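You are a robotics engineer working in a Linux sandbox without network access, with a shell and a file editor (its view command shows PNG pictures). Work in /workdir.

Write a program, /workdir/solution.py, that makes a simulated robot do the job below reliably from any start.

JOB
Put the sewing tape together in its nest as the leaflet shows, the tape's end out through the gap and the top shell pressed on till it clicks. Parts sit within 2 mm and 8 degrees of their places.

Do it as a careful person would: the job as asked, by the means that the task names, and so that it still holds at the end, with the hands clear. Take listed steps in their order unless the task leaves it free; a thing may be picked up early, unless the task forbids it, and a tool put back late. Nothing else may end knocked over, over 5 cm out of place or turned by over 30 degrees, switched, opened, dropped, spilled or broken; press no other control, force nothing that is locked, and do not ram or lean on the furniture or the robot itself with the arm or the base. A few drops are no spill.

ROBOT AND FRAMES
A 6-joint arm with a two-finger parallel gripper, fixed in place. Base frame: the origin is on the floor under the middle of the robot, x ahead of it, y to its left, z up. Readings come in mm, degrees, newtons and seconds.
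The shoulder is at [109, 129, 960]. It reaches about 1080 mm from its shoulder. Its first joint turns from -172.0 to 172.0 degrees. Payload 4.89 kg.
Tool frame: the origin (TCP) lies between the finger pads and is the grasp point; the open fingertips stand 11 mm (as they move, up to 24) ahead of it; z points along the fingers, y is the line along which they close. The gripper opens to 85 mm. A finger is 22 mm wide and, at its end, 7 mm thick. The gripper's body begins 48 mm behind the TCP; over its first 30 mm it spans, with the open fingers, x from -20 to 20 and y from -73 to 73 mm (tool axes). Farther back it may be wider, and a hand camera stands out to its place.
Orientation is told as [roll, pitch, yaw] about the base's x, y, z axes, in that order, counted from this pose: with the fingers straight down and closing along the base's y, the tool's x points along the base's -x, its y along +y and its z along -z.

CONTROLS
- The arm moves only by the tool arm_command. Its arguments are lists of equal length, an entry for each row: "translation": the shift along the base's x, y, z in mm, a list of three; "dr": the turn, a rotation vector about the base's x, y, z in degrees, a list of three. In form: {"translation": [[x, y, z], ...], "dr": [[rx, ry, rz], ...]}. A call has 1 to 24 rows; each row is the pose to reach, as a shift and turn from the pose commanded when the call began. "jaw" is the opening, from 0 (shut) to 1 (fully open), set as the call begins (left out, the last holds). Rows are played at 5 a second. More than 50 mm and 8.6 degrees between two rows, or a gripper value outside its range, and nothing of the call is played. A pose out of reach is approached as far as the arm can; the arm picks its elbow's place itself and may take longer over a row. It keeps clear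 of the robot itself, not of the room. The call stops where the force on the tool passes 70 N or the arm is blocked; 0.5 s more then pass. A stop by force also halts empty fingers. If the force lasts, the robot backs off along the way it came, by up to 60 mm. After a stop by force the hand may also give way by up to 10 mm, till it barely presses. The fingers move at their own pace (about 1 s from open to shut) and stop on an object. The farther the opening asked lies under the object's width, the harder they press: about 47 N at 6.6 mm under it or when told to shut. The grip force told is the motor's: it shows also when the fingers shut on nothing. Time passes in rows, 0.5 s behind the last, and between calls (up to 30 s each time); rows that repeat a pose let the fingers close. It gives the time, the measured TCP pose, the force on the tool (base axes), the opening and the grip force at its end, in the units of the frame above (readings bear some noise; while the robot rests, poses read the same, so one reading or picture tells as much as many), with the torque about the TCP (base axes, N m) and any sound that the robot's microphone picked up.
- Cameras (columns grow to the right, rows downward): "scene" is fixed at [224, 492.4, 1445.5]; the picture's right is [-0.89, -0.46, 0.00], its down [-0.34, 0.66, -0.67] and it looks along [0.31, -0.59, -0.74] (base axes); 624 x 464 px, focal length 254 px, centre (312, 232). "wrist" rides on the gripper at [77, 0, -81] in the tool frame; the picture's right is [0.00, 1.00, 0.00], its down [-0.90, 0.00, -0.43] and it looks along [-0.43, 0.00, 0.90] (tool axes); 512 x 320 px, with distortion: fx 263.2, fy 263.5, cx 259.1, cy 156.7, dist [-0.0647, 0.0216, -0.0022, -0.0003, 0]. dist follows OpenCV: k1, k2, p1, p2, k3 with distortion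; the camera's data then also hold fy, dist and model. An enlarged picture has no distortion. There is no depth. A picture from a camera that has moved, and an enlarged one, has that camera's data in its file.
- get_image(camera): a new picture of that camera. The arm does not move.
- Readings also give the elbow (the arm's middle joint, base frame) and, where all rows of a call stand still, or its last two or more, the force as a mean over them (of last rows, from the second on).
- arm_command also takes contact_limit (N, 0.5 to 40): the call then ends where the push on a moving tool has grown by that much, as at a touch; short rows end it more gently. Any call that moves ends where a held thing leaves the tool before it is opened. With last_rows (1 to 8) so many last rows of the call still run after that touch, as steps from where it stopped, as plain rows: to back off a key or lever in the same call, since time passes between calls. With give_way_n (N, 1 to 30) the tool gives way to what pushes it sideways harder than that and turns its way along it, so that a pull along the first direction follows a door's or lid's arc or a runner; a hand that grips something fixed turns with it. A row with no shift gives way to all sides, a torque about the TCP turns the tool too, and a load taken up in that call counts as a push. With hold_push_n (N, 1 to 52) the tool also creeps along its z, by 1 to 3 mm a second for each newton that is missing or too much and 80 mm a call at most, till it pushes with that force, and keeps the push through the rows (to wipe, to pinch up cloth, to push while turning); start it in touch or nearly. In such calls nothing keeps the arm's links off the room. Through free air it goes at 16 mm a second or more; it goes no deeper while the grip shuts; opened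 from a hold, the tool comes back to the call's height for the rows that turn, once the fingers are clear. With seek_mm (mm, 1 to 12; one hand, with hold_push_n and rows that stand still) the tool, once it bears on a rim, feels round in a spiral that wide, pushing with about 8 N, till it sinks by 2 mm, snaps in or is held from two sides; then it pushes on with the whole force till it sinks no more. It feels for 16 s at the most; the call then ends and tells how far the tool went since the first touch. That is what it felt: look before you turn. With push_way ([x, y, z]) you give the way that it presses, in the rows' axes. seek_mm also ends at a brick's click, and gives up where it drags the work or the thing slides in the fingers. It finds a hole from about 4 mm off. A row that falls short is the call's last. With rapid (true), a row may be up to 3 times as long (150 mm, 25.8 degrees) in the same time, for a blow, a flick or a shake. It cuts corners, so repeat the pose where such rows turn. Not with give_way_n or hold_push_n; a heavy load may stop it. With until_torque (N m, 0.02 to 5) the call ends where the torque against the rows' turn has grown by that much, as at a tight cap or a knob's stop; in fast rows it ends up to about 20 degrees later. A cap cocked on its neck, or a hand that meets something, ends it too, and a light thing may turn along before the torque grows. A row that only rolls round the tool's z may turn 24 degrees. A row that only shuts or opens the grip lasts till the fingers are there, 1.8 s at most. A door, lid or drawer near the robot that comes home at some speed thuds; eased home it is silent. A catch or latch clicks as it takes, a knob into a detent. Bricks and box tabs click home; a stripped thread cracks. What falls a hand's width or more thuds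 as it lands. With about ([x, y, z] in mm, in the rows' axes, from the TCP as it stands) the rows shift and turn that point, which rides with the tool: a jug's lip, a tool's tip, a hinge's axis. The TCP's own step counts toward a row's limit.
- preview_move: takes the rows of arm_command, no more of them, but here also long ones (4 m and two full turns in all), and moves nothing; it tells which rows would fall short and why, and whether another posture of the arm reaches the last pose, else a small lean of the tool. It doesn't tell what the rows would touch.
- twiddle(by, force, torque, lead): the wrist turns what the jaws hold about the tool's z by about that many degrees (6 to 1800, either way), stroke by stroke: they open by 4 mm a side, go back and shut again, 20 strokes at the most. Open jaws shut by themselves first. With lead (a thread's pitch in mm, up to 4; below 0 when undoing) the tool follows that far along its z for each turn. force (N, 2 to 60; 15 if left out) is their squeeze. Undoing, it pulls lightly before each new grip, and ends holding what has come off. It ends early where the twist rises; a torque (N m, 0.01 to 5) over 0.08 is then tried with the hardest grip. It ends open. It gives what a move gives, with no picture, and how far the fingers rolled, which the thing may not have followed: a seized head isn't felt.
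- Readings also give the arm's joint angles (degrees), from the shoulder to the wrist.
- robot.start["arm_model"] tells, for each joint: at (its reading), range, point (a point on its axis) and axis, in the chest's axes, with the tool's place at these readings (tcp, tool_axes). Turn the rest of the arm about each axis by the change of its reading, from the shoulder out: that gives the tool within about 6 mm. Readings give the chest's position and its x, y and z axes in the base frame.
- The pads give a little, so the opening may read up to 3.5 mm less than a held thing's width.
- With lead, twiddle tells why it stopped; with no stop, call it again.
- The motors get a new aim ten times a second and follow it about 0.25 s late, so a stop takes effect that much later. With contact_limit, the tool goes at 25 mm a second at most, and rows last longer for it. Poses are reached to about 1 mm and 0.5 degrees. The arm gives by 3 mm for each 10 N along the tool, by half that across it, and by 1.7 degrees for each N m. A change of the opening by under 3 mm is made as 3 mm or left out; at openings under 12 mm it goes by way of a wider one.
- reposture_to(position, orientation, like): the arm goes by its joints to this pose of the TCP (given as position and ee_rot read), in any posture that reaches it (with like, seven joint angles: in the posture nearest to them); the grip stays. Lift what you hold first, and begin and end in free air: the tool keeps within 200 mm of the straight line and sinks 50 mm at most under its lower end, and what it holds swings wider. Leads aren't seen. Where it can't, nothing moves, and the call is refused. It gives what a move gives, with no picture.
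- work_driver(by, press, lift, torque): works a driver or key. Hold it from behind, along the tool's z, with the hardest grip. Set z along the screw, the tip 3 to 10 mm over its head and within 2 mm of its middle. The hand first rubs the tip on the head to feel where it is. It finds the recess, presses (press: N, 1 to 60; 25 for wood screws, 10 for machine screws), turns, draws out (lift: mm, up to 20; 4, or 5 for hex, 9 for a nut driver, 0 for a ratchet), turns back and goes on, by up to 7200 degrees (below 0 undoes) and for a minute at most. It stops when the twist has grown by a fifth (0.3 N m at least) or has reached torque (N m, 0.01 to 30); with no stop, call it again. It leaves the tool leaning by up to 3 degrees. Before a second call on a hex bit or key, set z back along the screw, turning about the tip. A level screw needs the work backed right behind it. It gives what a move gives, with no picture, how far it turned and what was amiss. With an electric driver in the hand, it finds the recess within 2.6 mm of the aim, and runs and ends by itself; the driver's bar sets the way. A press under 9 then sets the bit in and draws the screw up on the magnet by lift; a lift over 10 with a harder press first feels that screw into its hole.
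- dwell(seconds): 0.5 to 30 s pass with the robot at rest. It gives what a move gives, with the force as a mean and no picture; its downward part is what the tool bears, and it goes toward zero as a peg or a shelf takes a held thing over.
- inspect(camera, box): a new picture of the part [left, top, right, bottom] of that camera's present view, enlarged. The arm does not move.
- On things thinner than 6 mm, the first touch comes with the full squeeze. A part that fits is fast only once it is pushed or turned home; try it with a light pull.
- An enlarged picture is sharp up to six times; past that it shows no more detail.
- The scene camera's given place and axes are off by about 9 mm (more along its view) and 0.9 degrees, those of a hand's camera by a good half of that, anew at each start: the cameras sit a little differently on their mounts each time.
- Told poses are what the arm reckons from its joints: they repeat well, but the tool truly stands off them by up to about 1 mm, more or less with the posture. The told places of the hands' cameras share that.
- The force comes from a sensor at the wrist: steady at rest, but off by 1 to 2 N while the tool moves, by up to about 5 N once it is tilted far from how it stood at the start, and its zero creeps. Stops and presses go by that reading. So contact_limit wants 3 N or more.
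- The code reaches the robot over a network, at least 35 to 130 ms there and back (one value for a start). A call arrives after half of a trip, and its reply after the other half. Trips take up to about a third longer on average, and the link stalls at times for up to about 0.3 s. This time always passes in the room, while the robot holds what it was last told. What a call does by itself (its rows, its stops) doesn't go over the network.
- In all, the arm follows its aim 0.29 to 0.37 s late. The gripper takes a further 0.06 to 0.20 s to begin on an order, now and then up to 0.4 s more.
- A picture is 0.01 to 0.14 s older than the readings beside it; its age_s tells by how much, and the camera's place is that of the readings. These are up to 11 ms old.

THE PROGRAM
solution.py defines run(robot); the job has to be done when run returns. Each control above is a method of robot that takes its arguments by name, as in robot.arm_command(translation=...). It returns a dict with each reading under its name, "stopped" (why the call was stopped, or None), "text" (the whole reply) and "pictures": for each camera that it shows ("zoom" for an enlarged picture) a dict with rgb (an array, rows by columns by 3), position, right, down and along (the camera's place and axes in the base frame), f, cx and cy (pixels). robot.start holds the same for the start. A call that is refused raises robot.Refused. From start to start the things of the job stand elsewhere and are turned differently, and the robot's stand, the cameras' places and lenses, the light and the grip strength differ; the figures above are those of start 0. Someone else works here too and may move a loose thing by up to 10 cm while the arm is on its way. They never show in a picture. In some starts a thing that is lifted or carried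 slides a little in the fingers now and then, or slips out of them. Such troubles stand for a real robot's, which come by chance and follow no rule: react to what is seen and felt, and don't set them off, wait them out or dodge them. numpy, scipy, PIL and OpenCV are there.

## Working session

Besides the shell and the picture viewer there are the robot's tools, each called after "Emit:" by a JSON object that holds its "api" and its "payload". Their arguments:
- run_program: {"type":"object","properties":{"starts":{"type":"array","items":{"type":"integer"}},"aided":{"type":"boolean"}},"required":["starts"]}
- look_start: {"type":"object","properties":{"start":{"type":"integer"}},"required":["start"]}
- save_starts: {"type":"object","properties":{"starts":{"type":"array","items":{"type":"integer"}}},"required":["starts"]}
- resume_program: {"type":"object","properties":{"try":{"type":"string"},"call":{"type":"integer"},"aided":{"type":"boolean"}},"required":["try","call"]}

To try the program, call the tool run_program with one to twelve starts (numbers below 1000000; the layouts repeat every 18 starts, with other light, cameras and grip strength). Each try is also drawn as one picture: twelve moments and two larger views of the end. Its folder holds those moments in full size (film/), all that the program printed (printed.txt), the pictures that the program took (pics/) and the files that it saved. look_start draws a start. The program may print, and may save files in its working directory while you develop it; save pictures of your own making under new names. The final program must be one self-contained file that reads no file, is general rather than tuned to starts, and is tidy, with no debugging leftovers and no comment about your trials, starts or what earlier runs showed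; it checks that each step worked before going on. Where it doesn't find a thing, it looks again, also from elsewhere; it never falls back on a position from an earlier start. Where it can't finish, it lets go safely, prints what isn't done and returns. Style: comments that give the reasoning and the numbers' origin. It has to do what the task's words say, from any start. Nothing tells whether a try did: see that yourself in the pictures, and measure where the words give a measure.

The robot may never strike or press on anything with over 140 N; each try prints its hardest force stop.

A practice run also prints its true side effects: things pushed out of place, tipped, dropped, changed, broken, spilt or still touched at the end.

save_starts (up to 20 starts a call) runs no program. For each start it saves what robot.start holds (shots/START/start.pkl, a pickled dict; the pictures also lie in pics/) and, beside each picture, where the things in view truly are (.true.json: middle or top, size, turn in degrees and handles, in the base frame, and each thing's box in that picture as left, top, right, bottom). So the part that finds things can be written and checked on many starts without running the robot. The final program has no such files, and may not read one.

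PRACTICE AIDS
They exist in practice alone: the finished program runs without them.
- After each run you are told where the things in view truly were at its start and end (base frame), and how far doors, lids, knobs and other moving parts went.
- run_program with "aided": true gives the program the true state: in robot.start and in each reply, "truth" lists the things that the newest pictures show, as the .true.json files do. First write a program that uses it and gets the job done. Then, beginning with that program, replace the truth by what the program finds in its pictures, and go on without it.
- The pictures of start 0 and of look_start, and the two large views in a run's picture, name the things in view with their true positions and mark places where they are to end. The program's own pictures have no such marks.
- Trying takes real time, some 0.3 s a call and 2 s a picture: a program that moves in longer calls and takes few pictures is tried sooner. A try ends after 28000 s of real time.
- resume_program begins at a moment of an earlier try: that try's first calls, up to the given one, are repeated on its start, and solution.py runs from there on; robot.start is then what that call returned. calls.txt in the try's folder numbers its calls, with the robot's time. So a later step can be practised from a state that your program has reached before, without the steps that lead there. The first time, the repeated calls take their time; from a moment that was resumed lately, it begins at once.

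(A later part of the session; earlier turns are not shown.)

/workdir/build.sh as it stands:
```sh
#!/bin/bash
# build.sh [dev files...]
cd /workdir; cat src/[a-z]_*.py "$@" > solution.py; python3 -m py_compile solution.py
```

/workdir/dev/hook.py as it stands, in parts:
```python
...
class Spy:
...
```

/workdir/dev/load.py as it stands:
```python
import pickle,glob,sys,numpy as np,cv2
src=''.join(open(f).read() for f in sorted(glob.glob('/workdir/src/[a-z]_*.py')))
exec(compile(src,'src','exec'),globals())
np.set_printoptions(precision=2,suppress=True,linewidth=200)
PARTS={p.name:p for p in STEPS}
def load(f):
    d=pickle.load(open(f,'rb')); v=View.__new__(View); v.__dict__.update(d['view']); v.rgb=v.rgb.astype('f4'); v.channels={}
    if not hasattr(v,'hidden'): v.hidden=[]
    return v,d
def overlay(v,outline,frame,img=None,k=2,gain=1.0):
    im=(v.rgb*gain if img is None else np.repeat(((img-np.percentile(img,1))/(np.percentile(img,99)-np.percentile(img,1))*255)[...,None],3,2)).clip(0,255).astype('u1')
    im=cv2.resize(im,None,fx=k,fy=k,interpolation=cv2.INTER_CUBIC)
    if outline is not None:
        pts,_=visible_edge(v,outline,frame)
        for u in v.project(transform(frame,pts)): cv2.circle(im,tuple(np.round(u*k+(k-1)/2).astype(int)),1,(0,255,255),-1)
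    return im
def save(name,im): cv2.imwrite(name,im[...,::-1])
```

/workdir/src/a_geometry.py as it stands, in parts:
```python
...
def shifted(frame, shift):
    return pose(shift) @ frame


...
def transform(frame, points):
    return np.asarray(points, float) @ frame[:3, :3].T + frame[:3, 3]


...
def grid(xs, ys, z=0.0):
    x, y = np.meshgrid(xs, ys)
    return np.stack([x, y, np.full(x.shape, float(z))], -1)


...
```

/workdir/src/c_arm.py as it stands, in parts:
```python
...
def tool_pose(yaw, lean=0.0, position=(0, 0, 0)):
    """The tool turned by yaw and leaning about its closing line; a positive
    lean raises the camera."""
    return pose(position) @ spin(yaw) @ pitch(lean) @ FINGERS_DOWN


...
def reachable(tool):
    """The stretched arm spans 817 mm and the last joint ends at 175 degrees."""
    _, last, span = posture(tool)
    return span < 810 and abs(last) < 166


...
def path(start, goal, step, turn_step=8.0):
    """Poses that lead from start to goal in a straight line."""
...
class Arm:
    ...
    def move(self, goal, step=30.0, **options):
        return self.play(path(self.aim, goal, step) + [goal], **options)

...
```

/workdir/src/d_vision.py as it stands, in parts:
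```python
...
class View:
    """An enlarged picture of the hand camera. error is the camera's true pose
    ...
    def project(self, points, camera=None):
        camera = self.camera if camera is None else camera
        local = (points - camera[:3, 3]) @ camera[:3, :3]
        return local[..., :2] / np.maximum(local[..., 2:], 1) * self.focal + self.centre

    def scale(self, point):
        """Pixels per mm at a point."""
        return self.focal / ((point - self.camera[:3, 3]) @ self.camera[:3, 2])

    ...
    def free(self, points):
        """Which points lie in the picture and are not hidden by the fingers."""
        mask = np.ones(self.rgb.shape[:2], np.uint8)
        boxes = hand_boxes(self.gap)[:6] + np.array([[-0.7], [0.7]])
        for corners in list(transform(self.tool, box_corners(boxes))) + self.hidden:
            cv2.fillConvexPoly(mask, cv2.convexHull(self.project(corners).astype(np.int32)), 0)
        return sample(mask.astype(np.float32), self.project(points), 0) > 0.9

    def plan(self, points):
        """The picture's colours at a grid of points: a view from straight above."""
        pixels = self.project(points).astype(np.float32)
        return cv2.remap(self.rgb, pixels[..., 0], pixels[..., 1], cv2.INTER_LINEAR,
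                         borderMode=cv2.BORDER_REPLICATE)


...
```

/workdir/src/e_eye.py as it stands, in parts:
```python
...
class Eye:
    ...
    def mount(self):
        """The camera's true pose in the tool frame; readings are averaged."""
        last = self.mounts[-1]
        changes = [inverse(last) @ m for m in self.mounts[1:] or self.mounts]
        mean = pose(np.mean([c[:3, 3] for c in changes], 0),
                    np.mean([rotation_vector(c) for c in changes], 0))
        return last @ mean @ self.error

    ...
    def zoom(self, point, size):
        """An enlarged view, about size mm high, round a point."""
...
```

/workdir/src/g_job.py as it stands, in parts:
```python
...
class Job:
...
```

View /tmp/m.png

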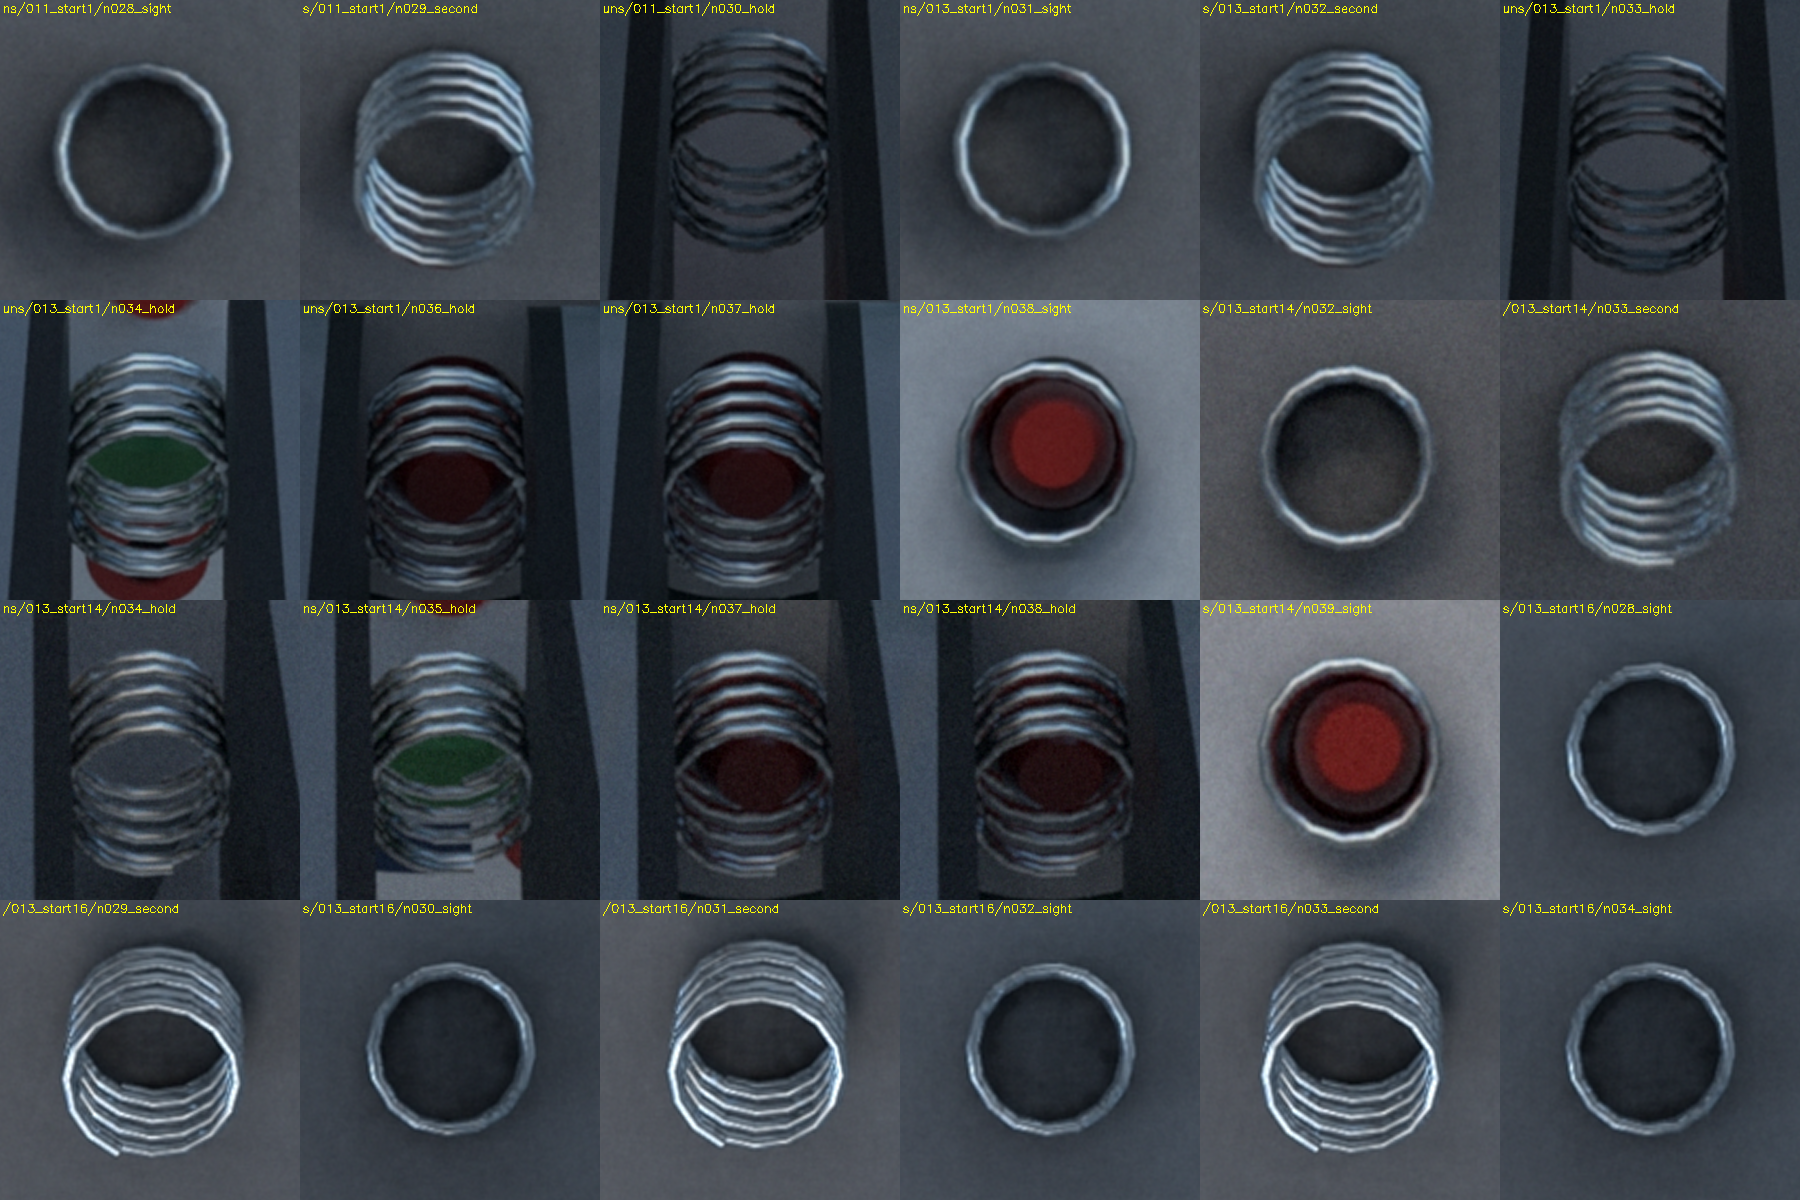

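```bash
cd /workdir && cat > dev/probe14.py <<'E'
def run(robot):
    robot=Spy(robot); job=Job(robot); arm=job.arm; out=[]
    arm.move(tool_pose(0,0,(arm.tool[0,3],min(arm.tool[1,3],250),1040)))
    for x,lean,xs in ((500,11.5,(470,610)),(760,11.5,(750,890)),(790,-12,(1030,))):
        tool=tool_pose(0,lean); tool=shifted(tool,np.array([x,200,1120])-transform(tool,job.eye.mount[:3,3])); print(reachable(tool)); arm.move(tool)
        for tx in xs:
            for ty in (20,200,380):
                v=job.eye.zoom(np.array([tx,ty,730.]),190)
                d={k:w for k,w in v.__dict__.items() if k!='channels'}; d['rgb']=d['rgb'].astype('u1'); out.append(d)
    pickle.dump(dict(views=out,T=robot.T),open('sv.pkl','wb'))
E
./build.sh dev/hook.py dev/probe14.py
```

```text
(no output)
```

Emit:
{"api": "run_program", "payload": {"starts": [18,19,20,21,22,23,24,25,26], "aided": true}}

```text
start 18: the program ran to its end; ended at 24 s after 34 calls; force stops 0; side effects: none; picture: runs/031_start18/film.png
truly, at the start (base frame, mm): lower tape shell middle [594.0, 137.0, 740.0], turned 180.0 degrees; spring drum middle [544.0, 367.0, 734.0], turned 76.0 degrees; tape spool middle [491.0, 222.0, 737.0], turned -20.0 degrees; brake ring middle [853.0, 294.0, 751.0], turned -5.0 degrees; button spring middle [714.0, 306.0, 745.0], turned -110.0 degrees; rewind button middle [726.0, 98.0, 735.0], turned 55.0 degrees; top tape shell middle [488.0, 117.0, 738.0], turned 122.0 degrees; small parts board middle [825.0, 268.0, 741.0], turned -5.0 degrees
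truly, at the end (base frame, mm): lower tape shell middle [594.0, 137.0, 740.0], turned 180.0 degrees; spring drum middle [544.0, 367.0, 734.0], turned 76.0 degrees; tape spool middle [491.0, 222.0, 737.0], turned -20.0 degrees; brake ring middle [853.0, 294.0, 751.0], turned -5.0 degrees; top tape shell middle [488.0, 117.0, 738.0], turned 122.0 degrees; small parts board middle [825.0, 268.0, 741.0], turned -5.0 degrees; press ram middle [1077.0, 327.0, 797.0], turned 0.0 degrees; eyelet die middle [1077.0, 265.0, 754.0], turned 0.0 degrees; return spring middle [1105.0, 205.0, 755.0], turned 0.0 degrees; stop screw middle [1133.0, 265.0, 759.0], turned 0.0 degrees; tooling rack middle [1105.0, 265.0, 752.0], turned 0.0 degrees; clamp knob middle [1133.0, 327.0, 763.0], turned 0.0 degrees
True
True
True

start 19: the program ran to its end; ended at 25 s after 34 calls; force stops 0; side effects: none; picture: runs/031_start19/film.png
truly, at the start (base frame, mm): lower tape shell middle [660.0, 48.0, 740.0], turned -105.0 degrees; spring drum middle [610.0, 148.0, 734.0], turned 63.0 degrees; tape spool middle [525.0, 179.0, 737.0], turned -96.0 degrees; brake ring middle [897.0, 128.0, 751.0], turned 34.0 degrees; button spring middle [642.0, 231.0, 733.0], turned -96.0 degrees; rewind button middle [515.0, 108.0, 735.0], turned 54.0 degrees; top tape shell middle [611.0, 285.0, 738.0], turned -80.0 degrees; small parts board middle [892.0, 91.0, 741.0], turned 34.0 degrees
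truly, at the end (base frame, mm): lower tape shell middle [660.0, 48.0, 740.0], turned -105.0 degrees; tape spool middle [525.0, 179.0, 737.0], turned -96.0 degrees; brake ring middle [897.0, 128.0, 751.0], turned 34.0 degrees; top tape shell middle [611.0, 285.0, 738.0], turned -80.0 degrees; small parts board middle [892.0, 91.0, 741.0], turned 34.0 degrees; press ram middle [1127.0, 227.0, 797.0], turned 0.0 degrees; sewing tape leaflet middle [767.0, 440.0, 863.0], turned 1.0 degrees; eyelet die middle [1127.0, 165.0, 754.0], turned 0.0 degrees; clamp knob middle [1183.0, 227.0, 763.0], turned 0.0 degrees; return spring middle [1155.0, 105.0, 755.0], turned 0.0 degrees; stop screw middle [1183.0, 165.0, 759.0], turned 0.0 degrees; tooling rack middle [1155.0, 165.0, 752.0], turned 0.0 degrees
True
True
True

start 20: the program ran to its end; ended at 24 s after 34 calls; force stops 0; side effects: none; picture: runs/031_start20/film.png
truly, at the start (base frame, mm): lower tape shell middle [758.0, 9.0, 740.0], turned 180.0 degrees; spring drum middle [767.0, 257.0, 734.0], turned 31.0 degrees; tape spool middle [598.0, 229.0, 737.0], turned -109.0 degrees; brake ring middle [906.0, 253.0, 751.0], turned 11.0 degrees; rewind button middle [1052.0, 158.0, 735.0], turned 137.0 degrees; top tape shell middle [590.0, 86.0, 738.0], turned 176.0 degrees
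truly, at the end (base frame, mm): lower tape shell middle [758.0, 9.0, 740.0], turned 180.0 degrees; spring drum middle [767.0, 257.0, 734.0], turned 31.0 degrees; tape spool middle [598.0, 229.0, 737.0], turned -109.0 degrees; brake ring middle [906.0, 253.0, 751.0], turned 11.0 degrees; button spring middle [862.0, 77.0, 733.0], turned -163.0 degrees; rewind button middle [1052.0, 158.0, 735.0], turned 137.0 degrees; top tape shell middle [590.0, 86.0, 738.0], turned 176.0 degrees; small parts board middle [887.0, 221.0, 741.0], turned 11.0 degrees; sewing tape leaflet middle [808.0, 437.0, 863.0], turned -9.0 degrees; press ram middle [1177.0, 227.0, 797.0], turned 0.0 degrees; eyelet die middle [1177.0, 165.0, 754.0], turned 0.0 degrees
True
True
True

start 21: the program ran to its end; ended at 25 s after 34 calls; force stops 0; side effects: none; picture: runs/031_start21/film.png
truly, at the start (base frame, mm): lower tape shell middle [469.0, 361.0, 740.0], turned -141.0 degrees; spring drum middle [650.0, 370.0, 734.0], turned 165.0 degrees; tape spool middle [507.0, 188.0, 737.0], turned 16.0 degrees; brake ring middle [836.0, 273.0, 751.0], turned -14.0 degrees; rewind button middle [675.0, 345.0, 735.0], turned 53.0 degrees; top tape shell middle [649.0, 148.0, 738.0], turned 135.0 degrees; sewing tape leaflet middle [605.0, 533.0, 863.0], turned -4.0 degrees; small parts board middle [805.0, 251.0, 741.0], turned -14.0 degrees
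truly, at the end (base frame, mm): lower tape shell middle [469.0, 361.0, 740.0], turned -141.0 degrees; tape spool middle [507.0, 188.0, 737.0], turned 16.0 degrees; brake ring middle [836.0, 273.0, 751.0], turned -14.0 degrees; top tape shell middle [649.0, 148.0, 738.0], turned 135.0 degrees; small parts board middle [805.0, 251.0, 741.0], turned -14.0 degrees; press ram middle [1077.0, 327.0, 797.0], turned 0.0 degrees; eyelet die middle [1077.0, 265.0, 754.0], turned 0.0 degrees; return spring middle [1105.0, 205.0, 755.0], turned 0.0 degrees; stop screw middle [1133.0, 265.0, 759.0], turned 0.0 degrees; tooling rack middle [1105.0, 265.0, 752.0], turned 0.0 degrees; clamp knob middle [1133.0, 327.0, 763.0], turned 0.0 degrees
True
True
True

start 22: the program ran to its end; ended at 24 s after 34 calls; force stops 0; side effects: none; picture: runs/031_start22/film.png
truly, at the start (base frame, mm): lower tape shell middle [862.0, 87.0, 740.0], turned 132.0 degrees; spring drum middle [635.0, 157.0, 734.0], turned 165.0 degrees; tape spool middle [622.0, 271.0, 737.0], turned 116.0 degrees; brake ring middle [1067.0, 232.0, 751.0], turned 21.0 degrees; rewind button middle [735.0, 49.0, 735.0], turned 177.0 degrees; top tape shell middle [726.0, 315.0, 738.0], turned -68.0 degrees
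truly, at the end (base frame, mm): lower tape shell middle [862.0, 87.0, 740.0], turned 132.0 degrees; spring drum middle [635.0, 157.0, 734.0], turned 165.0 degrees; tape spool middle [622.0, 271.0, 737.0], turned 116.0 degrees; brake ring middle [1067.0, 232.0, 751.0], turned 21.0 degrees; button spring middle [933.0, 309.0, 733.0], turned -47.0 degrees; rewind button middle [735.0, 49.0, 735.0], turned 177.0 degrees; top tape shell middle [726.0, 315.0, 738.0], turned -68.0 degrees; small parts board middle [1054.0, 197.0, 741.0], turned 21.0 degrees; sewing tape leaflet middle [841.0, 502.0, 863.0], turned -10.0 degrees
True
True
True

start 23: the program ran to its end; ended at 25 s after 34 calls; force stops 0; side effects: none; picture: runs/031_start23/film.png
truly, at the start (base frame, mm): lower tape shell middle [574.0, 227.0, 740.0], turned 167.0 degrees; spring drum middle [465.0, 251.0, 734.0], turned -37.0 degrees; tape spool middle [694.0, 166.0, 737.0], turned 67.0 degrees; brake ring middle [883.0, 322.0, 751.0], turned 0.0 degrees; rewind button middle [771.0, 222.0, 735.0], turned -108.0 degrees; top tape shell middle [477.0, 414.0, 738.0], turned -143.0 degrees; sewing tape leaflet middle [658.0, 584.0, 863.0], turned 3.0 degrees
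truly, at the end (base frame, mm): lower tape shell middle [574.0, 227.0, 740.0], turned 167.0 degrees; spring drum middle [465.0, 251.0, 734.0], turned -37.0 degrees; tape spool middle [694.0, 166.0, 737.0], turned 67.0 degrees; brake ring middle [883.0, 322.0, 751.0], turned 0.0 degrees; rewind button middle [771.0, 222.0, 735.0], turned -108.0 degrees; top tape shell middle [477.0, 414.0, 738.0], turned -143.0 degrees; small parts board middle [858.0, 294.0, 741.0], turned 0.0 degrees; press ram middle [1077.0, 377.0, 797.0], turned 0.0 degrees; eyelet die middle [1077.0, 315.0, 754.0], turned 0.0 degrees; return spring middle [1105.0, 255.0, 755.0], turned 0.0 degrees; stop screw middle [1133.0, 315.0, 759.0], turned 0.0 degrees; tooling rack middle [1105.0, 315.0, 752.0], turned 0.0 degrees; clamp knob middle [1133.0, 377.0, 763.0], turned 0.0 degrees
True
True
True

start 24: the program ran to its end; ended at 25 s after 34 calls; force stops 0; side effects: none; picture: runs/031_start24/film.png
truly, at the start (base frame, mm): lower tape shell middle [573.0, 120.0, 740.0], turned 97.0 degrees; spring drum middle [593.0, 322.0, 734.0], turned 99.0 degrees; tape spool middle [574.0, 256.0, 737.0], turned 116.0 degrees; brake ring middle [974.0, 332.0, 751.0], turned -12.0 degrees; button spring middle [675.0, 255.0, 733.0], turned 166.0 degrees; rewind button middle [869.0, 172.0, 735.0], turned 26.0 degrees; top tape shell middle [762.0, 183.0, 738.0], turned -102.0 degrees
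truly, at the end (base frame, mm): lower tape shell middle [573.0, 120.0, 740.0], turned 97.0 degrees; spring drum middle [593.0, 322.0, 734.0], turned 99.0 degrees; tape spool middle [574.0, 256.0, 737.0], turned 116.0 degrees; brake ring middle [974.0, 332.0, 751.0], turned -12.0 degrees; rewind button middle [869.0, 172.0, 735.0], turned 26.0 degrees; top tape shell middle [762.0, 183.0, 738.0], turned -102.0 degrees; small parts board middle [944.0, 310.0, 741.0], turned -12.0 degrees; press ram middle [1177.0, 327.0, 797.0], turned 0.0 degrees; eyelet die middle [1177.0, 265.0, 754.0], turned 0.0 degrees; sewing tape leaflet middle [730.0, 535.0, 863.0], turned -10.0 degrees; return spring middle [1205.0, 205.0, 755.0], turned 0.0 degrees
True
True
True

start 25: the program ran to its end; ended at 27 s after 34 calls; force stops 0; side effects: none; picture: runs/031_start25/film.png
truly, at the start (base frame, mm): lower tape shell middle [757.0, 64.0, 740.0], turned 128.0 degrees; tape spool middle [660.0, 116.0, 737.0], turned -41.0 degrees; rewind button middle [843.0, 111.0, 747.0], turned -83.0 degrees; top tape shell middle [851.0, 78.0, 738.0], turned -46.0 degrees
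truly, at the end (base frame, mm): lower tape shell middle [757.0, 64.0, 740.0], turned 128.0 degrees; spring drum middle [939.0, 290.0, 734.0], turned 62.0 degrees; tape spool middle [660.0, 116.0, 737.0], turned -41.0 degrees; brake ring middle [992.0, 186.0, 751.0], turned 27.0 degrees; rewind button middle [843.0, 111.0, 747.0], turned -83.0 degrees; top tape shell middle [851.0, 78.0, 738.0], turned -46.0 degrees; small parts board middle [982.0, 150.0, 741.0], turned 27.0 degrees; sewing tape leaflet middle [773.0, 469.0, 863.0], turned 6.0 degrees; press ram middle [1227.0, 277.0, 797.0], turned 0.0 degrees
True
True
True

start 26: the program ran to its end; ended at 28 s after 34 calls; force stops 0; side effects: none; picture: runs/031_start26/film.png
truly, at the start (base frame, mm): lower tape shell middle [773.0, 77.0, 740.0], turned -114.0 degrees; tape spool middle [581.0, 176.0, 737.0], turned -68.0 degrees; brake ring middle [972.0, 191.0, 751.0], turned 0.0 degrees; rewind button middle [851.0, 122.0, 735.0], turned 138.0 degrees; top tape shell middle [710.0, 267.0, 738.0], turned -6.0 degrees
truly, at the end (base frame, mm): lower tape shell middle [773.0, 77.0, 740.0], turned -114.0 degrees; tape spool middle [581.0, 176.0, 737.0], turned -68.0 degrees; brake ring middle [972.0, 191.0, 751.0], turned 0.0 degrees; button spring middle [978.0, 288.0, 733.0], turned -144.0 degrees; rewind button middle [851.0, 122.0, 735.0], turned 138.0 degrees; top tape shell middle [710.0, 267.0, 738.0], turned -6.0 degrees; small parts board middle [947.0, 163.0, 741.0], turned 0.0 degrees; sewing tape leaflet middle [817.0, 493.0, 863.0], turned 11.0 degrees; press ram middle [1227.0, 277.0, 797.0], turned 0.0 degrees
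True
True
True
```

Emit:
{"api": "run_program", "payload": {"starts": [27,28,29,30,31,32,33,34,35], "aided": true}}

```text
start 27: the program ran to its end; ended at 27 s after 34 calls; force stops 0; side effects: none; picture: runs/032_start27/film.png
truly, at the start (base frame, mm): lower tape shell middle [806.0, 97.0, 740.0], turned -140.0 degrees; spring drum middle [847.0, 172.0, 734.0], turned -158.0 degrees; tape spool middle [759.0, 324.0, 737.0], turned 175.0 degrees; brake ring middle [967.0, 306.0, 751.0], turned 18.0 degrees; button spring middle [517.0, 223.0, 733.0], turned -71.0 degrees; rewind button middle [700.0, 345.0, 748.0], turned 62.0 degrees; top tape shell middle [678.0, 334.0, 738.0], turned 24.0 degrees
truly, at the end (base frame, mm): lower tape shell middle [806.0, 97.0, 740.0], turned -140.0 degrees; spring drum middle [847.0, 172.0, 734.0], turned -158.0 degrees; tape spool middle [759.0, 324.0, 737.0], turned 175.0 degrees; brake ring middle [967.0, 306.0, 751.0], turned 18.0 degrees; top tape shell middle [678.0, 334.0, 738.0], turned 24.0 degrees; small parts board middle [953.0, 271.0, 741.0], turned 18.0 degrees; press ram middle [1177.0, 277.0, 797.0], turned 0.0 degrees; sewing tape leaflet middle [721.0, 499.0, 863.0], turned 5.0 degrees; eyelet die middle [1177.0, 215.0, 754.0], turned 0.0 degrees; return spring middle [1205.0, 155.0, 755.0], turned 0.0 degrees
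True
True
True

start 28: the program ran to its end; ended at 26 s after 34 calls; force stops 0; side effects: none; picture: runs/032_start28/film.png
truly, at the start (base frame, mm): lower tape shell middle [618.0, 8.0, 740.0], turned 141.0 degrees; spring drum middle [708.0, 10.0, 734.0], turned -84.0 degrees; tape spool middle [692.0, 104.0, 737.0], turned -24.0 degrees; brake ring middle [996.0, 188.0, 751.0], turned 10.0 degrees; button spring middle [761.0, 268.0, 733.0], turned 1.0 degrees; rewind button middle [969.0, 47.0, 735.0], turned -162.0 degrees; top tape shell middle [714.0, 210.0, 738.0], turned -176.0 degrees
truly, at the end (base frame, mm): lower tape shell middle [618.0, 8.0, 740.0], turned 141.0 degrees; spring drum middle [708.0, 10.0, 734.0], turned -84.0 degrees; tape spool middle [692.0, 104.0, 737.0], turned -24.0 degrees; brake ring middle [996.0, 188.0, 751.0], turned 10.0 degrees; rewind button middle [969.0, 47.0, 735.0], turned -162.0 degrees; top tape shell middle [714.0, 210.0, 738.0], turned -176.0 degrees; sewing tape leaflet middle [898.0, 402.0, 863.0], turned -4.0 degrees; small parts board middle [977.0, 156.0, 741.0], turned 10.0 degrees; press ram middle [1227.0, 177.0, 797.0], turned 0.0 degrees
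truly, parts that move: light switch rocker turns from -7 (shut) to 7 (open) degrees: 7 at the start, 7 to 7 on the way, 7 at the end
True
True
True

start 29: the program ran to its end; ended at 25 s after 34 calls; force stops 0; side effects: none; picture: runs/032_start29/film.png
truly, at the start (base frame, mm): lower tape shell middle [488.0, 75.0, 740.0], turned -164.0 degrees; tape spool middle [633.0, 132.0, 737.0], turned 28.0 degrees; brake ring middle [939.0, 57.0, 751.0], turned -4.0 degrees; rewind button middle [842.0, 190.0, 735.0], turned 70.0 degrees; top tape shell middle [650.0, -4.0, 738.0], turned -62.0 degrees; sewing tape leaflet middle [689.0, 393.0, 863.0], turned -7.0 degrees; door lever middle [239.0, 622.0, 1021.0], turned to -0.0 degrees (shut 0.0, open 40.0)
truly, at the end (base frame, mm): lower tape shell middle [488.0, 75.0, 740.0], turned -164.0 degrees; spring drum middle [962.0, 272.0, 734.0], turned 64.0 degrees; tape spool middle [633.0, 132.0, 737.0], turned 28.0 degrees; brake ring middle [939.0, 57.0, 751.0], turned -4.0 degrees; button spring middle [1010.0, 108.0, 733.0], turned 138.0 degrees; rewind button middle [842.0, 190.0, 735.0], turned 70.0 degrees; top tape shell middle [650.0, -4.0, 738.0], turned -62.0 degrees; sewing tape leaflet middle [689.0, 393.0, 863.0], turned -7.0 degrees; small parts board middle [912.0, 31.0, 741.0], turned -4.0 degrees; press ram middle [1177.0, 177.0, 797.0], turned 0.0 degrees; eyelet die middle [1177.0, 115.0, 754.0], turned 0.0 degrees
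truly, parts that move: door lever turns from 0 (shut) to 40 (open) degrees: -0 at the start, -0 to -0 on the way, -0 at the end; light switch rocker turns from -7 (shut) to 7 (open) degrees: 7 at the start, 7 to 7 on the way, 7 at the end
True
True
True

start 30: the program ran to its end; ended at 26 s after 34 calls; force stops 0; side effects: none; picture: runs/032_start30/film.png
truly, at the start (base frame, mm): lower tape shell middle [940.0, 103.0, 740.0], turned 0.0 degrees; spring drum middle [647.0, 93.0, 734.0], turned 87.0 degrees; tape spool middle [615.0, 230.0, 737.0], turned -90.0 degrees; top tape shell middle [716.0, 76.0, 738.0], turned -159.0 degrees; door lever middle [289.0, 672.0, 1021.0], turned to -0.0 degrees (shut 0.0, open 40.0)
truly, at the end (base frame, mm): lower tape shell middle [940.0, 103.0, 740.0], turned 0.0 degrees; spring drum middle [647.0, 93.0, 734.0], turned 87.0 degrees; tape spool middle [615.0, 230.0, 737.0], turned -90.0 degrees; brake ring middle [1019.0, 249.0, 751.0], turned 8.0 degrees; button spring middle [895.0, 287.0, 733.0], turned 74.0 degrees; rewind button middle [1014.0, 108.0, 735.0], turned -88.0 degrees; top tape shell middle [716.0, 76.0, 738.0], turned -159.0 degrees; small parts board middle [998.0, 218.0, 741.0], turned 8.0 degrees; sewing tape leaflet middle [772.0, 456.0, 863.0], turned 3.0 degrees; press ram middle [1227.0, 227.0, 797.0], turned 0.0 degrees
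truly, parts that move: door lever turns from 0 (shut) to 40 (open) degrees: -0 at the start, -0 to -0 on the way, -0 at the end
True
True
True

start 31: the program ran to its end; ended at 26 s after 34 calls; force stops 0; side effects: none; picture: runs/032_start31/film.png
truly, at the start (base frame, mm): lower tape shell middle [687.0, 371.0, 740.0], turned 32.0 degrees; spring drum middle [813.0, 102.0, 734.0], turned 86.0 degrees; tape spool middle [458.0, 270.0, 737.0], turned -2.0 degrees; brake ring middle [872.0, 334.0, 751.0], turned -36.0 degrees; button spring middle [613.0, 255.0, 745.0], turned 147.0 degrees; top tape shell middle [755.0, 170.0, 738.0], turned -56.0 degrees; sewing tape leaflet middle [668.0, 549.0, 863.0], turned -7.0 degrees; light switch rocker middle [500.0, 733.0, 1193.0], turned to 7.0 degrees (shut -7.0, open 7.0)
truly, at the end (base frame, mm): lower tape shell middle [687.0, 371.0, 740.0], turned 32.0 degrees; spring drum middle [813.0, 102.0, 734.0], turned 86.0 degrees; tape spool middle [458.0, 270.0, 737.0], turned -2.0 degrees; brake ring middle [872.0, 334.0, 751.0], turned -36.0 degrees; top tape shell middle [755.0, 170.0, 738.0], turned -56.0 degrees; press ram middle [1077.0, 327.0, 797.0], turned 0.0 degrees; small parts board middle [835.0, 326.0, 741.0], turned -36.0 degrees; eyelet die middle [1077.0, 265.0, 754.0], turned 0.0 degrees; return spring middle [1105.0, 205.0, 755.0], turned 0.0 degrees; stop screw middle [1133.0, 265.0, 759.0], turned 0.0 degrees; tooling rack middle [1105.0, 265.0, 752.0], turned 0.0 degrees; clamp knob middle [1133.0, 327.0, 763.0], turned 0.0 degrees
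truly, parts that move: light switch rocker turns from -7 (shut) to 7 (open) degrees: 7 at the start, 7 to 7 on the way, 7 at the end
True
True
True

start 32: the program ran to its end; ended at 25 s after 34 calls; force stops 0; side effects: none; picture: runs/032_start32/film.png
truly, at the start (base frame, mm): lower tape shell middle [701.0, 27.0, 740.0], turned 111.0 degrees; spring drum middle [569.0, 122.0, 734.0], turned -97.0 degrees; tape spool middle [587.0, 259.0, 737.0], turned -9.0 degrees; brake ring middle [919.0, 184.0, 751.0], turned 11.0 degrees; rewind button middle [568.0, 6.0, 735.0], turned 97.0 degrees; top tape shell middle [669.0, 274.0, 738.0], turned 23.0 degrees; door lever middle [189.0, 672.0, 1021.0], turned to -0.0 degrees (shut 0.0, open 40.0); light switch rocker middle [550.0, 633.0, 1193.0], turned to 7.0 degrees (shut -7.0, open 7.0); sewing tape leaflet middle [684.0, 431.0, 863.0], turned -1.0 degrees
truly, at the end (base frame, mm): lower tape shell middle [701.0, 27.0, 740.0], turned 111.0 degrees; tape spool middle [587.0, 259.0, 737.0], turned -9.0 degrees; brake ring middle [919.0, 184.0, 751.0], turned 11.0 degrees; rewind button middle [568.0, 6.0, 735.0], turned 97.0 degrees; top tape shell middle [669.0, 274.0, 738.0], turned 23.0 degrees; small parts board middle [900.0, 152.0, 741.0], turned 11.0 degrees; press ram middle [1127.0, 227.0, 797.0], turned 0.0 degrees; sewing tape leaflet middle [684.0, 431.0, 863.0], turned -1.0 degrees; eyelet die middle [1127.0, 165.0, 754.0], turned 0.0 degrees; clamp knob middle [1183.0, 227.0, 763.0], turned 0.0 degrees; return spring middle [1155.0, 105.0, 755.0], turned 0.0 degrees; stop screw middle [1183.0, 165.0, 759.0], turned 0.0 degrees; tooling rack middle [1155.0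, 165.0, 752.0], turned 0.0 degrees
truly, parts that move: door lever turns from 0 (shut) to 40 (open) degrees: -0 at the start, -0 to -0 on the way, -0 at the end; light switch rocker turns from -7 (shut) to 7 (open) degrees: 7 at the start, 7 to 7 on the way, 7 at the end
True
True
True

start 33: the program ran to its end; ended at 24 s after 34 calls; force stops 0; side effects: none; picture: runs/032_start33/film.png
truly, at the start (base frame, mm): lower tape shell middle [666.0, 141.0, 740.0], turned 127.0 degrees; tape spool middle [555.0, 168.0, 737.0], turned 122.0 degrees; brake ring middle [850.0, 287.0, 751.0], turned 9.0 degrees; top tape shell middle [439.0, 274.0, 738.0], turned 3.0 degrees; small parts board middle [829.0, 256.0, 741.0], turned 9.0 degrees
truly, at the end (base frame, mm): lower tape shell middle [666.0, 141.0, 740.0], turned 127.0 degrees; spring drum middle [927.0, 335.0, 734.0], turned 58.0 degrees; tape spool middle [555.0, 168.0, 737.0], turned 122.0 degrees; brake ring middle [850.0, 287.0, 751.0], turned 9.0 degrees; rewind button middle [871.0, 370.0, 735.0], turned -161.0 degrees; top tape shell middle [439.0, 274.0, 738.0], turned 3.0 degrees; small parts board middle [829.0, 256.0, 741.0], turned 9.0 degrees; press ram middle [1077.0, 327.0, 797.0], turned 0.0 degrees; eyelet die middle [1077.0, 265.0, 754.0], turned 0.0 degrees; return spring middle [1105.0, 205.0, 755.0], turned 0.0 degrees; stop screw middle [1133.0, 265.0, 759.0], turned 0.0 degrees; tooling rack middle [1105.0, 265.0, 752.0], turned 0.0 degrees; clamp knob middle [1133.0, 327.0, 763.0], turned 0.0 degrees; sewing tape leaflet middle [751.0, 512.0, 863.0], turned -5.0 degrees
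True
True
True

start 34: the program ran to its end; ended at 24 s after 34 calls; force stops 0; side effects: none; picture: runs/032_start34/film.png
truly, at the start (base frame, mm): lower tape shell middle [595.0, 101.0, 740.0], turned -142.0 degrees; spring drum middle [703.0, 361.0, 734.0], turned -151.0 degrees; tape spool middle [493.0, 263.0, 737.0], turned 160.0 degrees; brake ring middle [894.0, 264.0, 751.0], turned -4.0 degrees; rewind button middle [791.0, 360.0, 735.0], turned 169.0 degrees; top tape shell middle [687.0, 140.0, 738.0], turned -8.0 degrees; sewing tape leaflet middle [689.0, 538.0, 863.0], turned 8.0 degrees
truly, at the end (base frame, mm): lower tape shell middle [595.0, 101.0, 740.0], turned -142.0 degrees; tape spool middle [493.0, 263.0, 737.0], turned 160.0 degrees; brake ring middle [894.0, 264.0, 751.0], turned -4.0 degrees; top tape shell middle [687.0, 140.0, 738.0], turned -8.0 degrees; small parts board middle [867.0, 238.0, 741.0], turned -4.0 degrees; press ram middle [1127.0, 327.0, 797.0], turned 0.0 degrees; eyelet die middle [1127.0, 265.0, 754.0], turned 0.0 degrees; return spring middle [1155.0, 205.0, 755.0], turned 0.0 degrees; stop screw middle [1183.0, 265.0, 759.0], turned 0.0 degrees; tooling rack middle [1155.0, 265.0, 752.0], turned 0.0 degrees; clamp knob middle [1183.0, 327.0, 763.0], turned 0.0 degrees
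True
True
True

start 35: the program ran to its end; ended at 26 s after 34 calls; force stops 0; side effects: none; picture: runs/032_start35/film.png
truly, at the start (base frame, mm): lower tape shell middle [646.0, 11.0, 740.0], turned -172.0 degrees; tape spool middle [792.0, 10.0, 737.0], turned 156.0 degrees; brake ring middle [918.0, 157.0, 751.0], turned -15.0 degrees; button spring middle [692.0, 256.0, 733.0], turned 8.0 degrees; rewind button middle [921.0, 251.0, 735.0], turned 108.0 degrees; top tape shell middle [576.0, 180.0, 738.0], turned -138.0 degrees; sewing tape leaflet middle [661.0, 408.0, 863.0], turned 9.0 degrees; light switch rocker middle [550.0, 584.0, 1193.0], turned to 7.0 degrees (shut -7.0, open 7.0)
truly, at the end (base frame, mm): lower tape shell middle [646.0, 11.0, 740.0], turned -172.0 degrees; spring drum middle [964.0, 15.0, 734.0], turned 130.0 degrees; tape spool middle [792.0, 10.0, 737.0], turned 156.0 degrees; brake ring middle [918.0, 157.0, 751.0], turned -15.0 degrees; rewind button middle [921.0, 251.0, 735.0], turned 108.0 degrees; top tape shell middle [576.0, 180.0, 738.0], turned -138.0 degrees; small parts board middle [887.0, 137.0, 741.0], turned -15.0 degrees; press ram middle [1127.0, 177.0, 797.0], turned 0.0 degrees; sewing tape leaflet middle [661.0, 408.0, 863.0], turned 9.0 degrees; eyelet die middle [1127.0, 115.0, 754.0], turned 0.0 degrees; clamp knob middle [1183.0, 177.0, 763.0], turned 0.0 degrees; stop screw middle [1183.0, 115.0, 759.0], turned 0.0 degrees; tooling rack middle [1155.0, 115.0, 752.0], turned 0.0 degrees; return spring middle [1155.0, 55.0, 755.0], turned 0.0 degrees
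truly, parts that move: light switch rocker turns from -7 (shut) to 7 (open) degrees: 7 at the start, 7 to 7 on the way, 7 at the end
True
True
True
```

```bash
cd /workdir && cat >> dev/load.py <<'E'
def mkview(d):
    v=View.__new__(View); v.__dict__.update(d); v.rgb=v.rgb.astype('f4'); v.channels={}
    if not hasattr(v,'hidden'): v.hidden=[]
    return v
def survey(s):
    d=pickle.load(open(glob.glob(f'/workdir/runs/03[12]_start{s}/sv.pkl')[0],'rb')); return [mkview(x) for x in d['views']],d['T']
def mosaic(vs,step=2.0):
    P=grid(np.arange(340,1180,step),np.arange(560,-160,-step),735); out=np.zeros(P.shape,'u1'); best=np.full(P.shape[:2],9.)
    for v in vs:
        u=v.project(P); d=np.abs(u/(np.array(v.rgb.shape[1::-1])/2)-1).max(-1); m=(d<best)&(d<1)&v.free(P); out[m]=v.plan(P).clip(0,255)[m]; best[m]=d[m]
    return out
E
python3 - <<'E'
import sys; sys.path.insert(0,'/workdir/dev')
from load import *
ims=[]
for s in (18,20,21,22,25,27,28,29,31,32,33,35):
    vs,T=survey(s); im=mosaic(vs); cv2.putText(im,str(s),(2,20),0,.7,(255,255,0)); ims.append(im)
save('/tmp/m.png',np.vstack([np.hstack(ims[i:i+4]) for i in range(0,len(ims),4)]))
E
```

```text
(no output)
```

View /tmp/m.png

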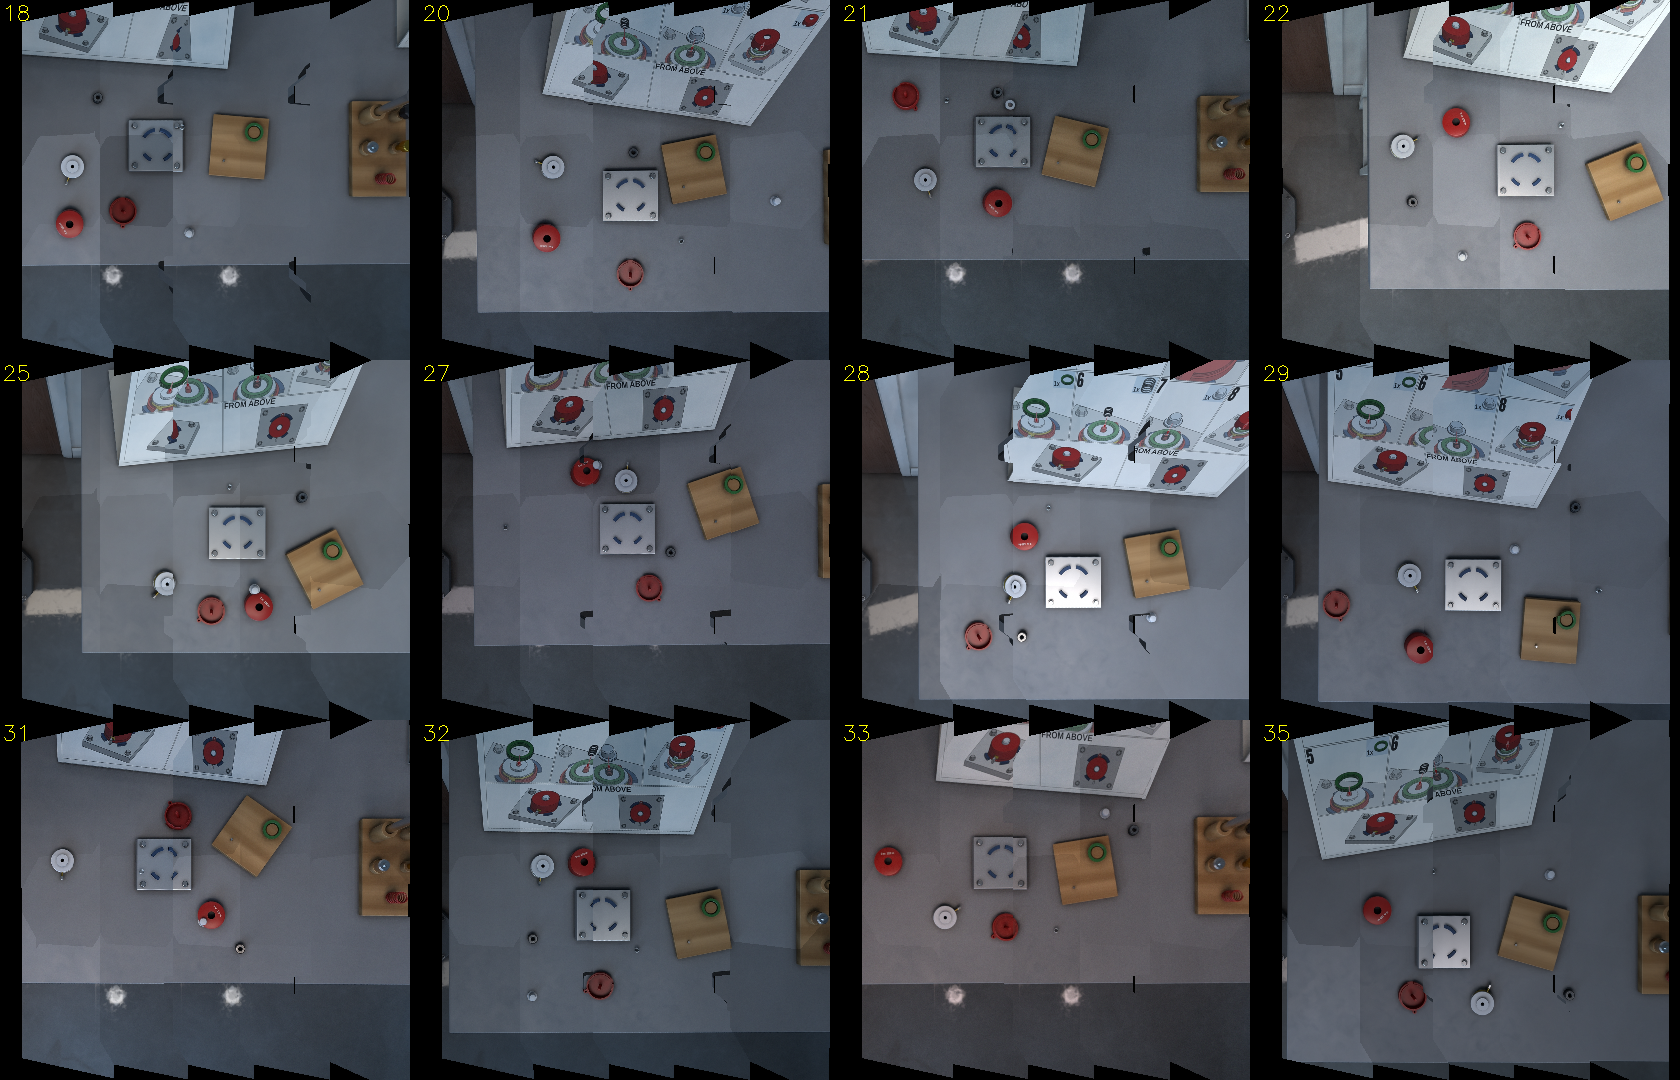

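```bash
cd /workdir && cat >> dev/load.py <<'E'
import json
TN={'lower shell':'lower tape shell','spring drum':'spring drum','spool':'tape spool','brake ring':'brake ring','button spring':'button spring','rewind button':'rewind button','top shell':'top tape shell'}
def truth(s):
    s%=18; T={}
    for f in glob.glob(f'/workdir/runs/00[56]_start{s}/truth.pkl'):
        d=pickle.load(open(f,'rb'))
        for k in d:
            t=d[k] if isinstance(d,dict) else k; T.setdefault(t['name'],t)
    for f in glob.glob(f'/workdir/shots/{s}/pics/*.true.json'):
        for t in json.load(open(f))['things']: T[t['name']]=t
    T.update(survey(s+18)[1]); return T
E
python3 - <<'E'
import sys; sys.path.insert(0,'/workdir/dev')
from load import *
rows=[]
for n in ('button spring','rewind button','spring drum'):
  ims=[]
  for s in range(18,36):
    vs,_=survey(s); c=np.array(truth(s)[n]['centre'])
    v=min(vs,key=lambda v:np.abs(v.project(c)/(256,160)-1).max())
    im=v.plan(grid(np.arange(-22,22,.25),np.arange(-22,22,.25))+c).clip(0,255).astype('u1'); cv2.putText(im,f'{s} {v.scale(c):.1f}',(2,12),0,.45,(255,255,0)); ims.append(im)
  rows+=[np.hstack(ims[:9]),np.hstack(ims[9:])]
save('/tmp/m.png',np.vstack(rows))
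E
```

```text
(no output)
```

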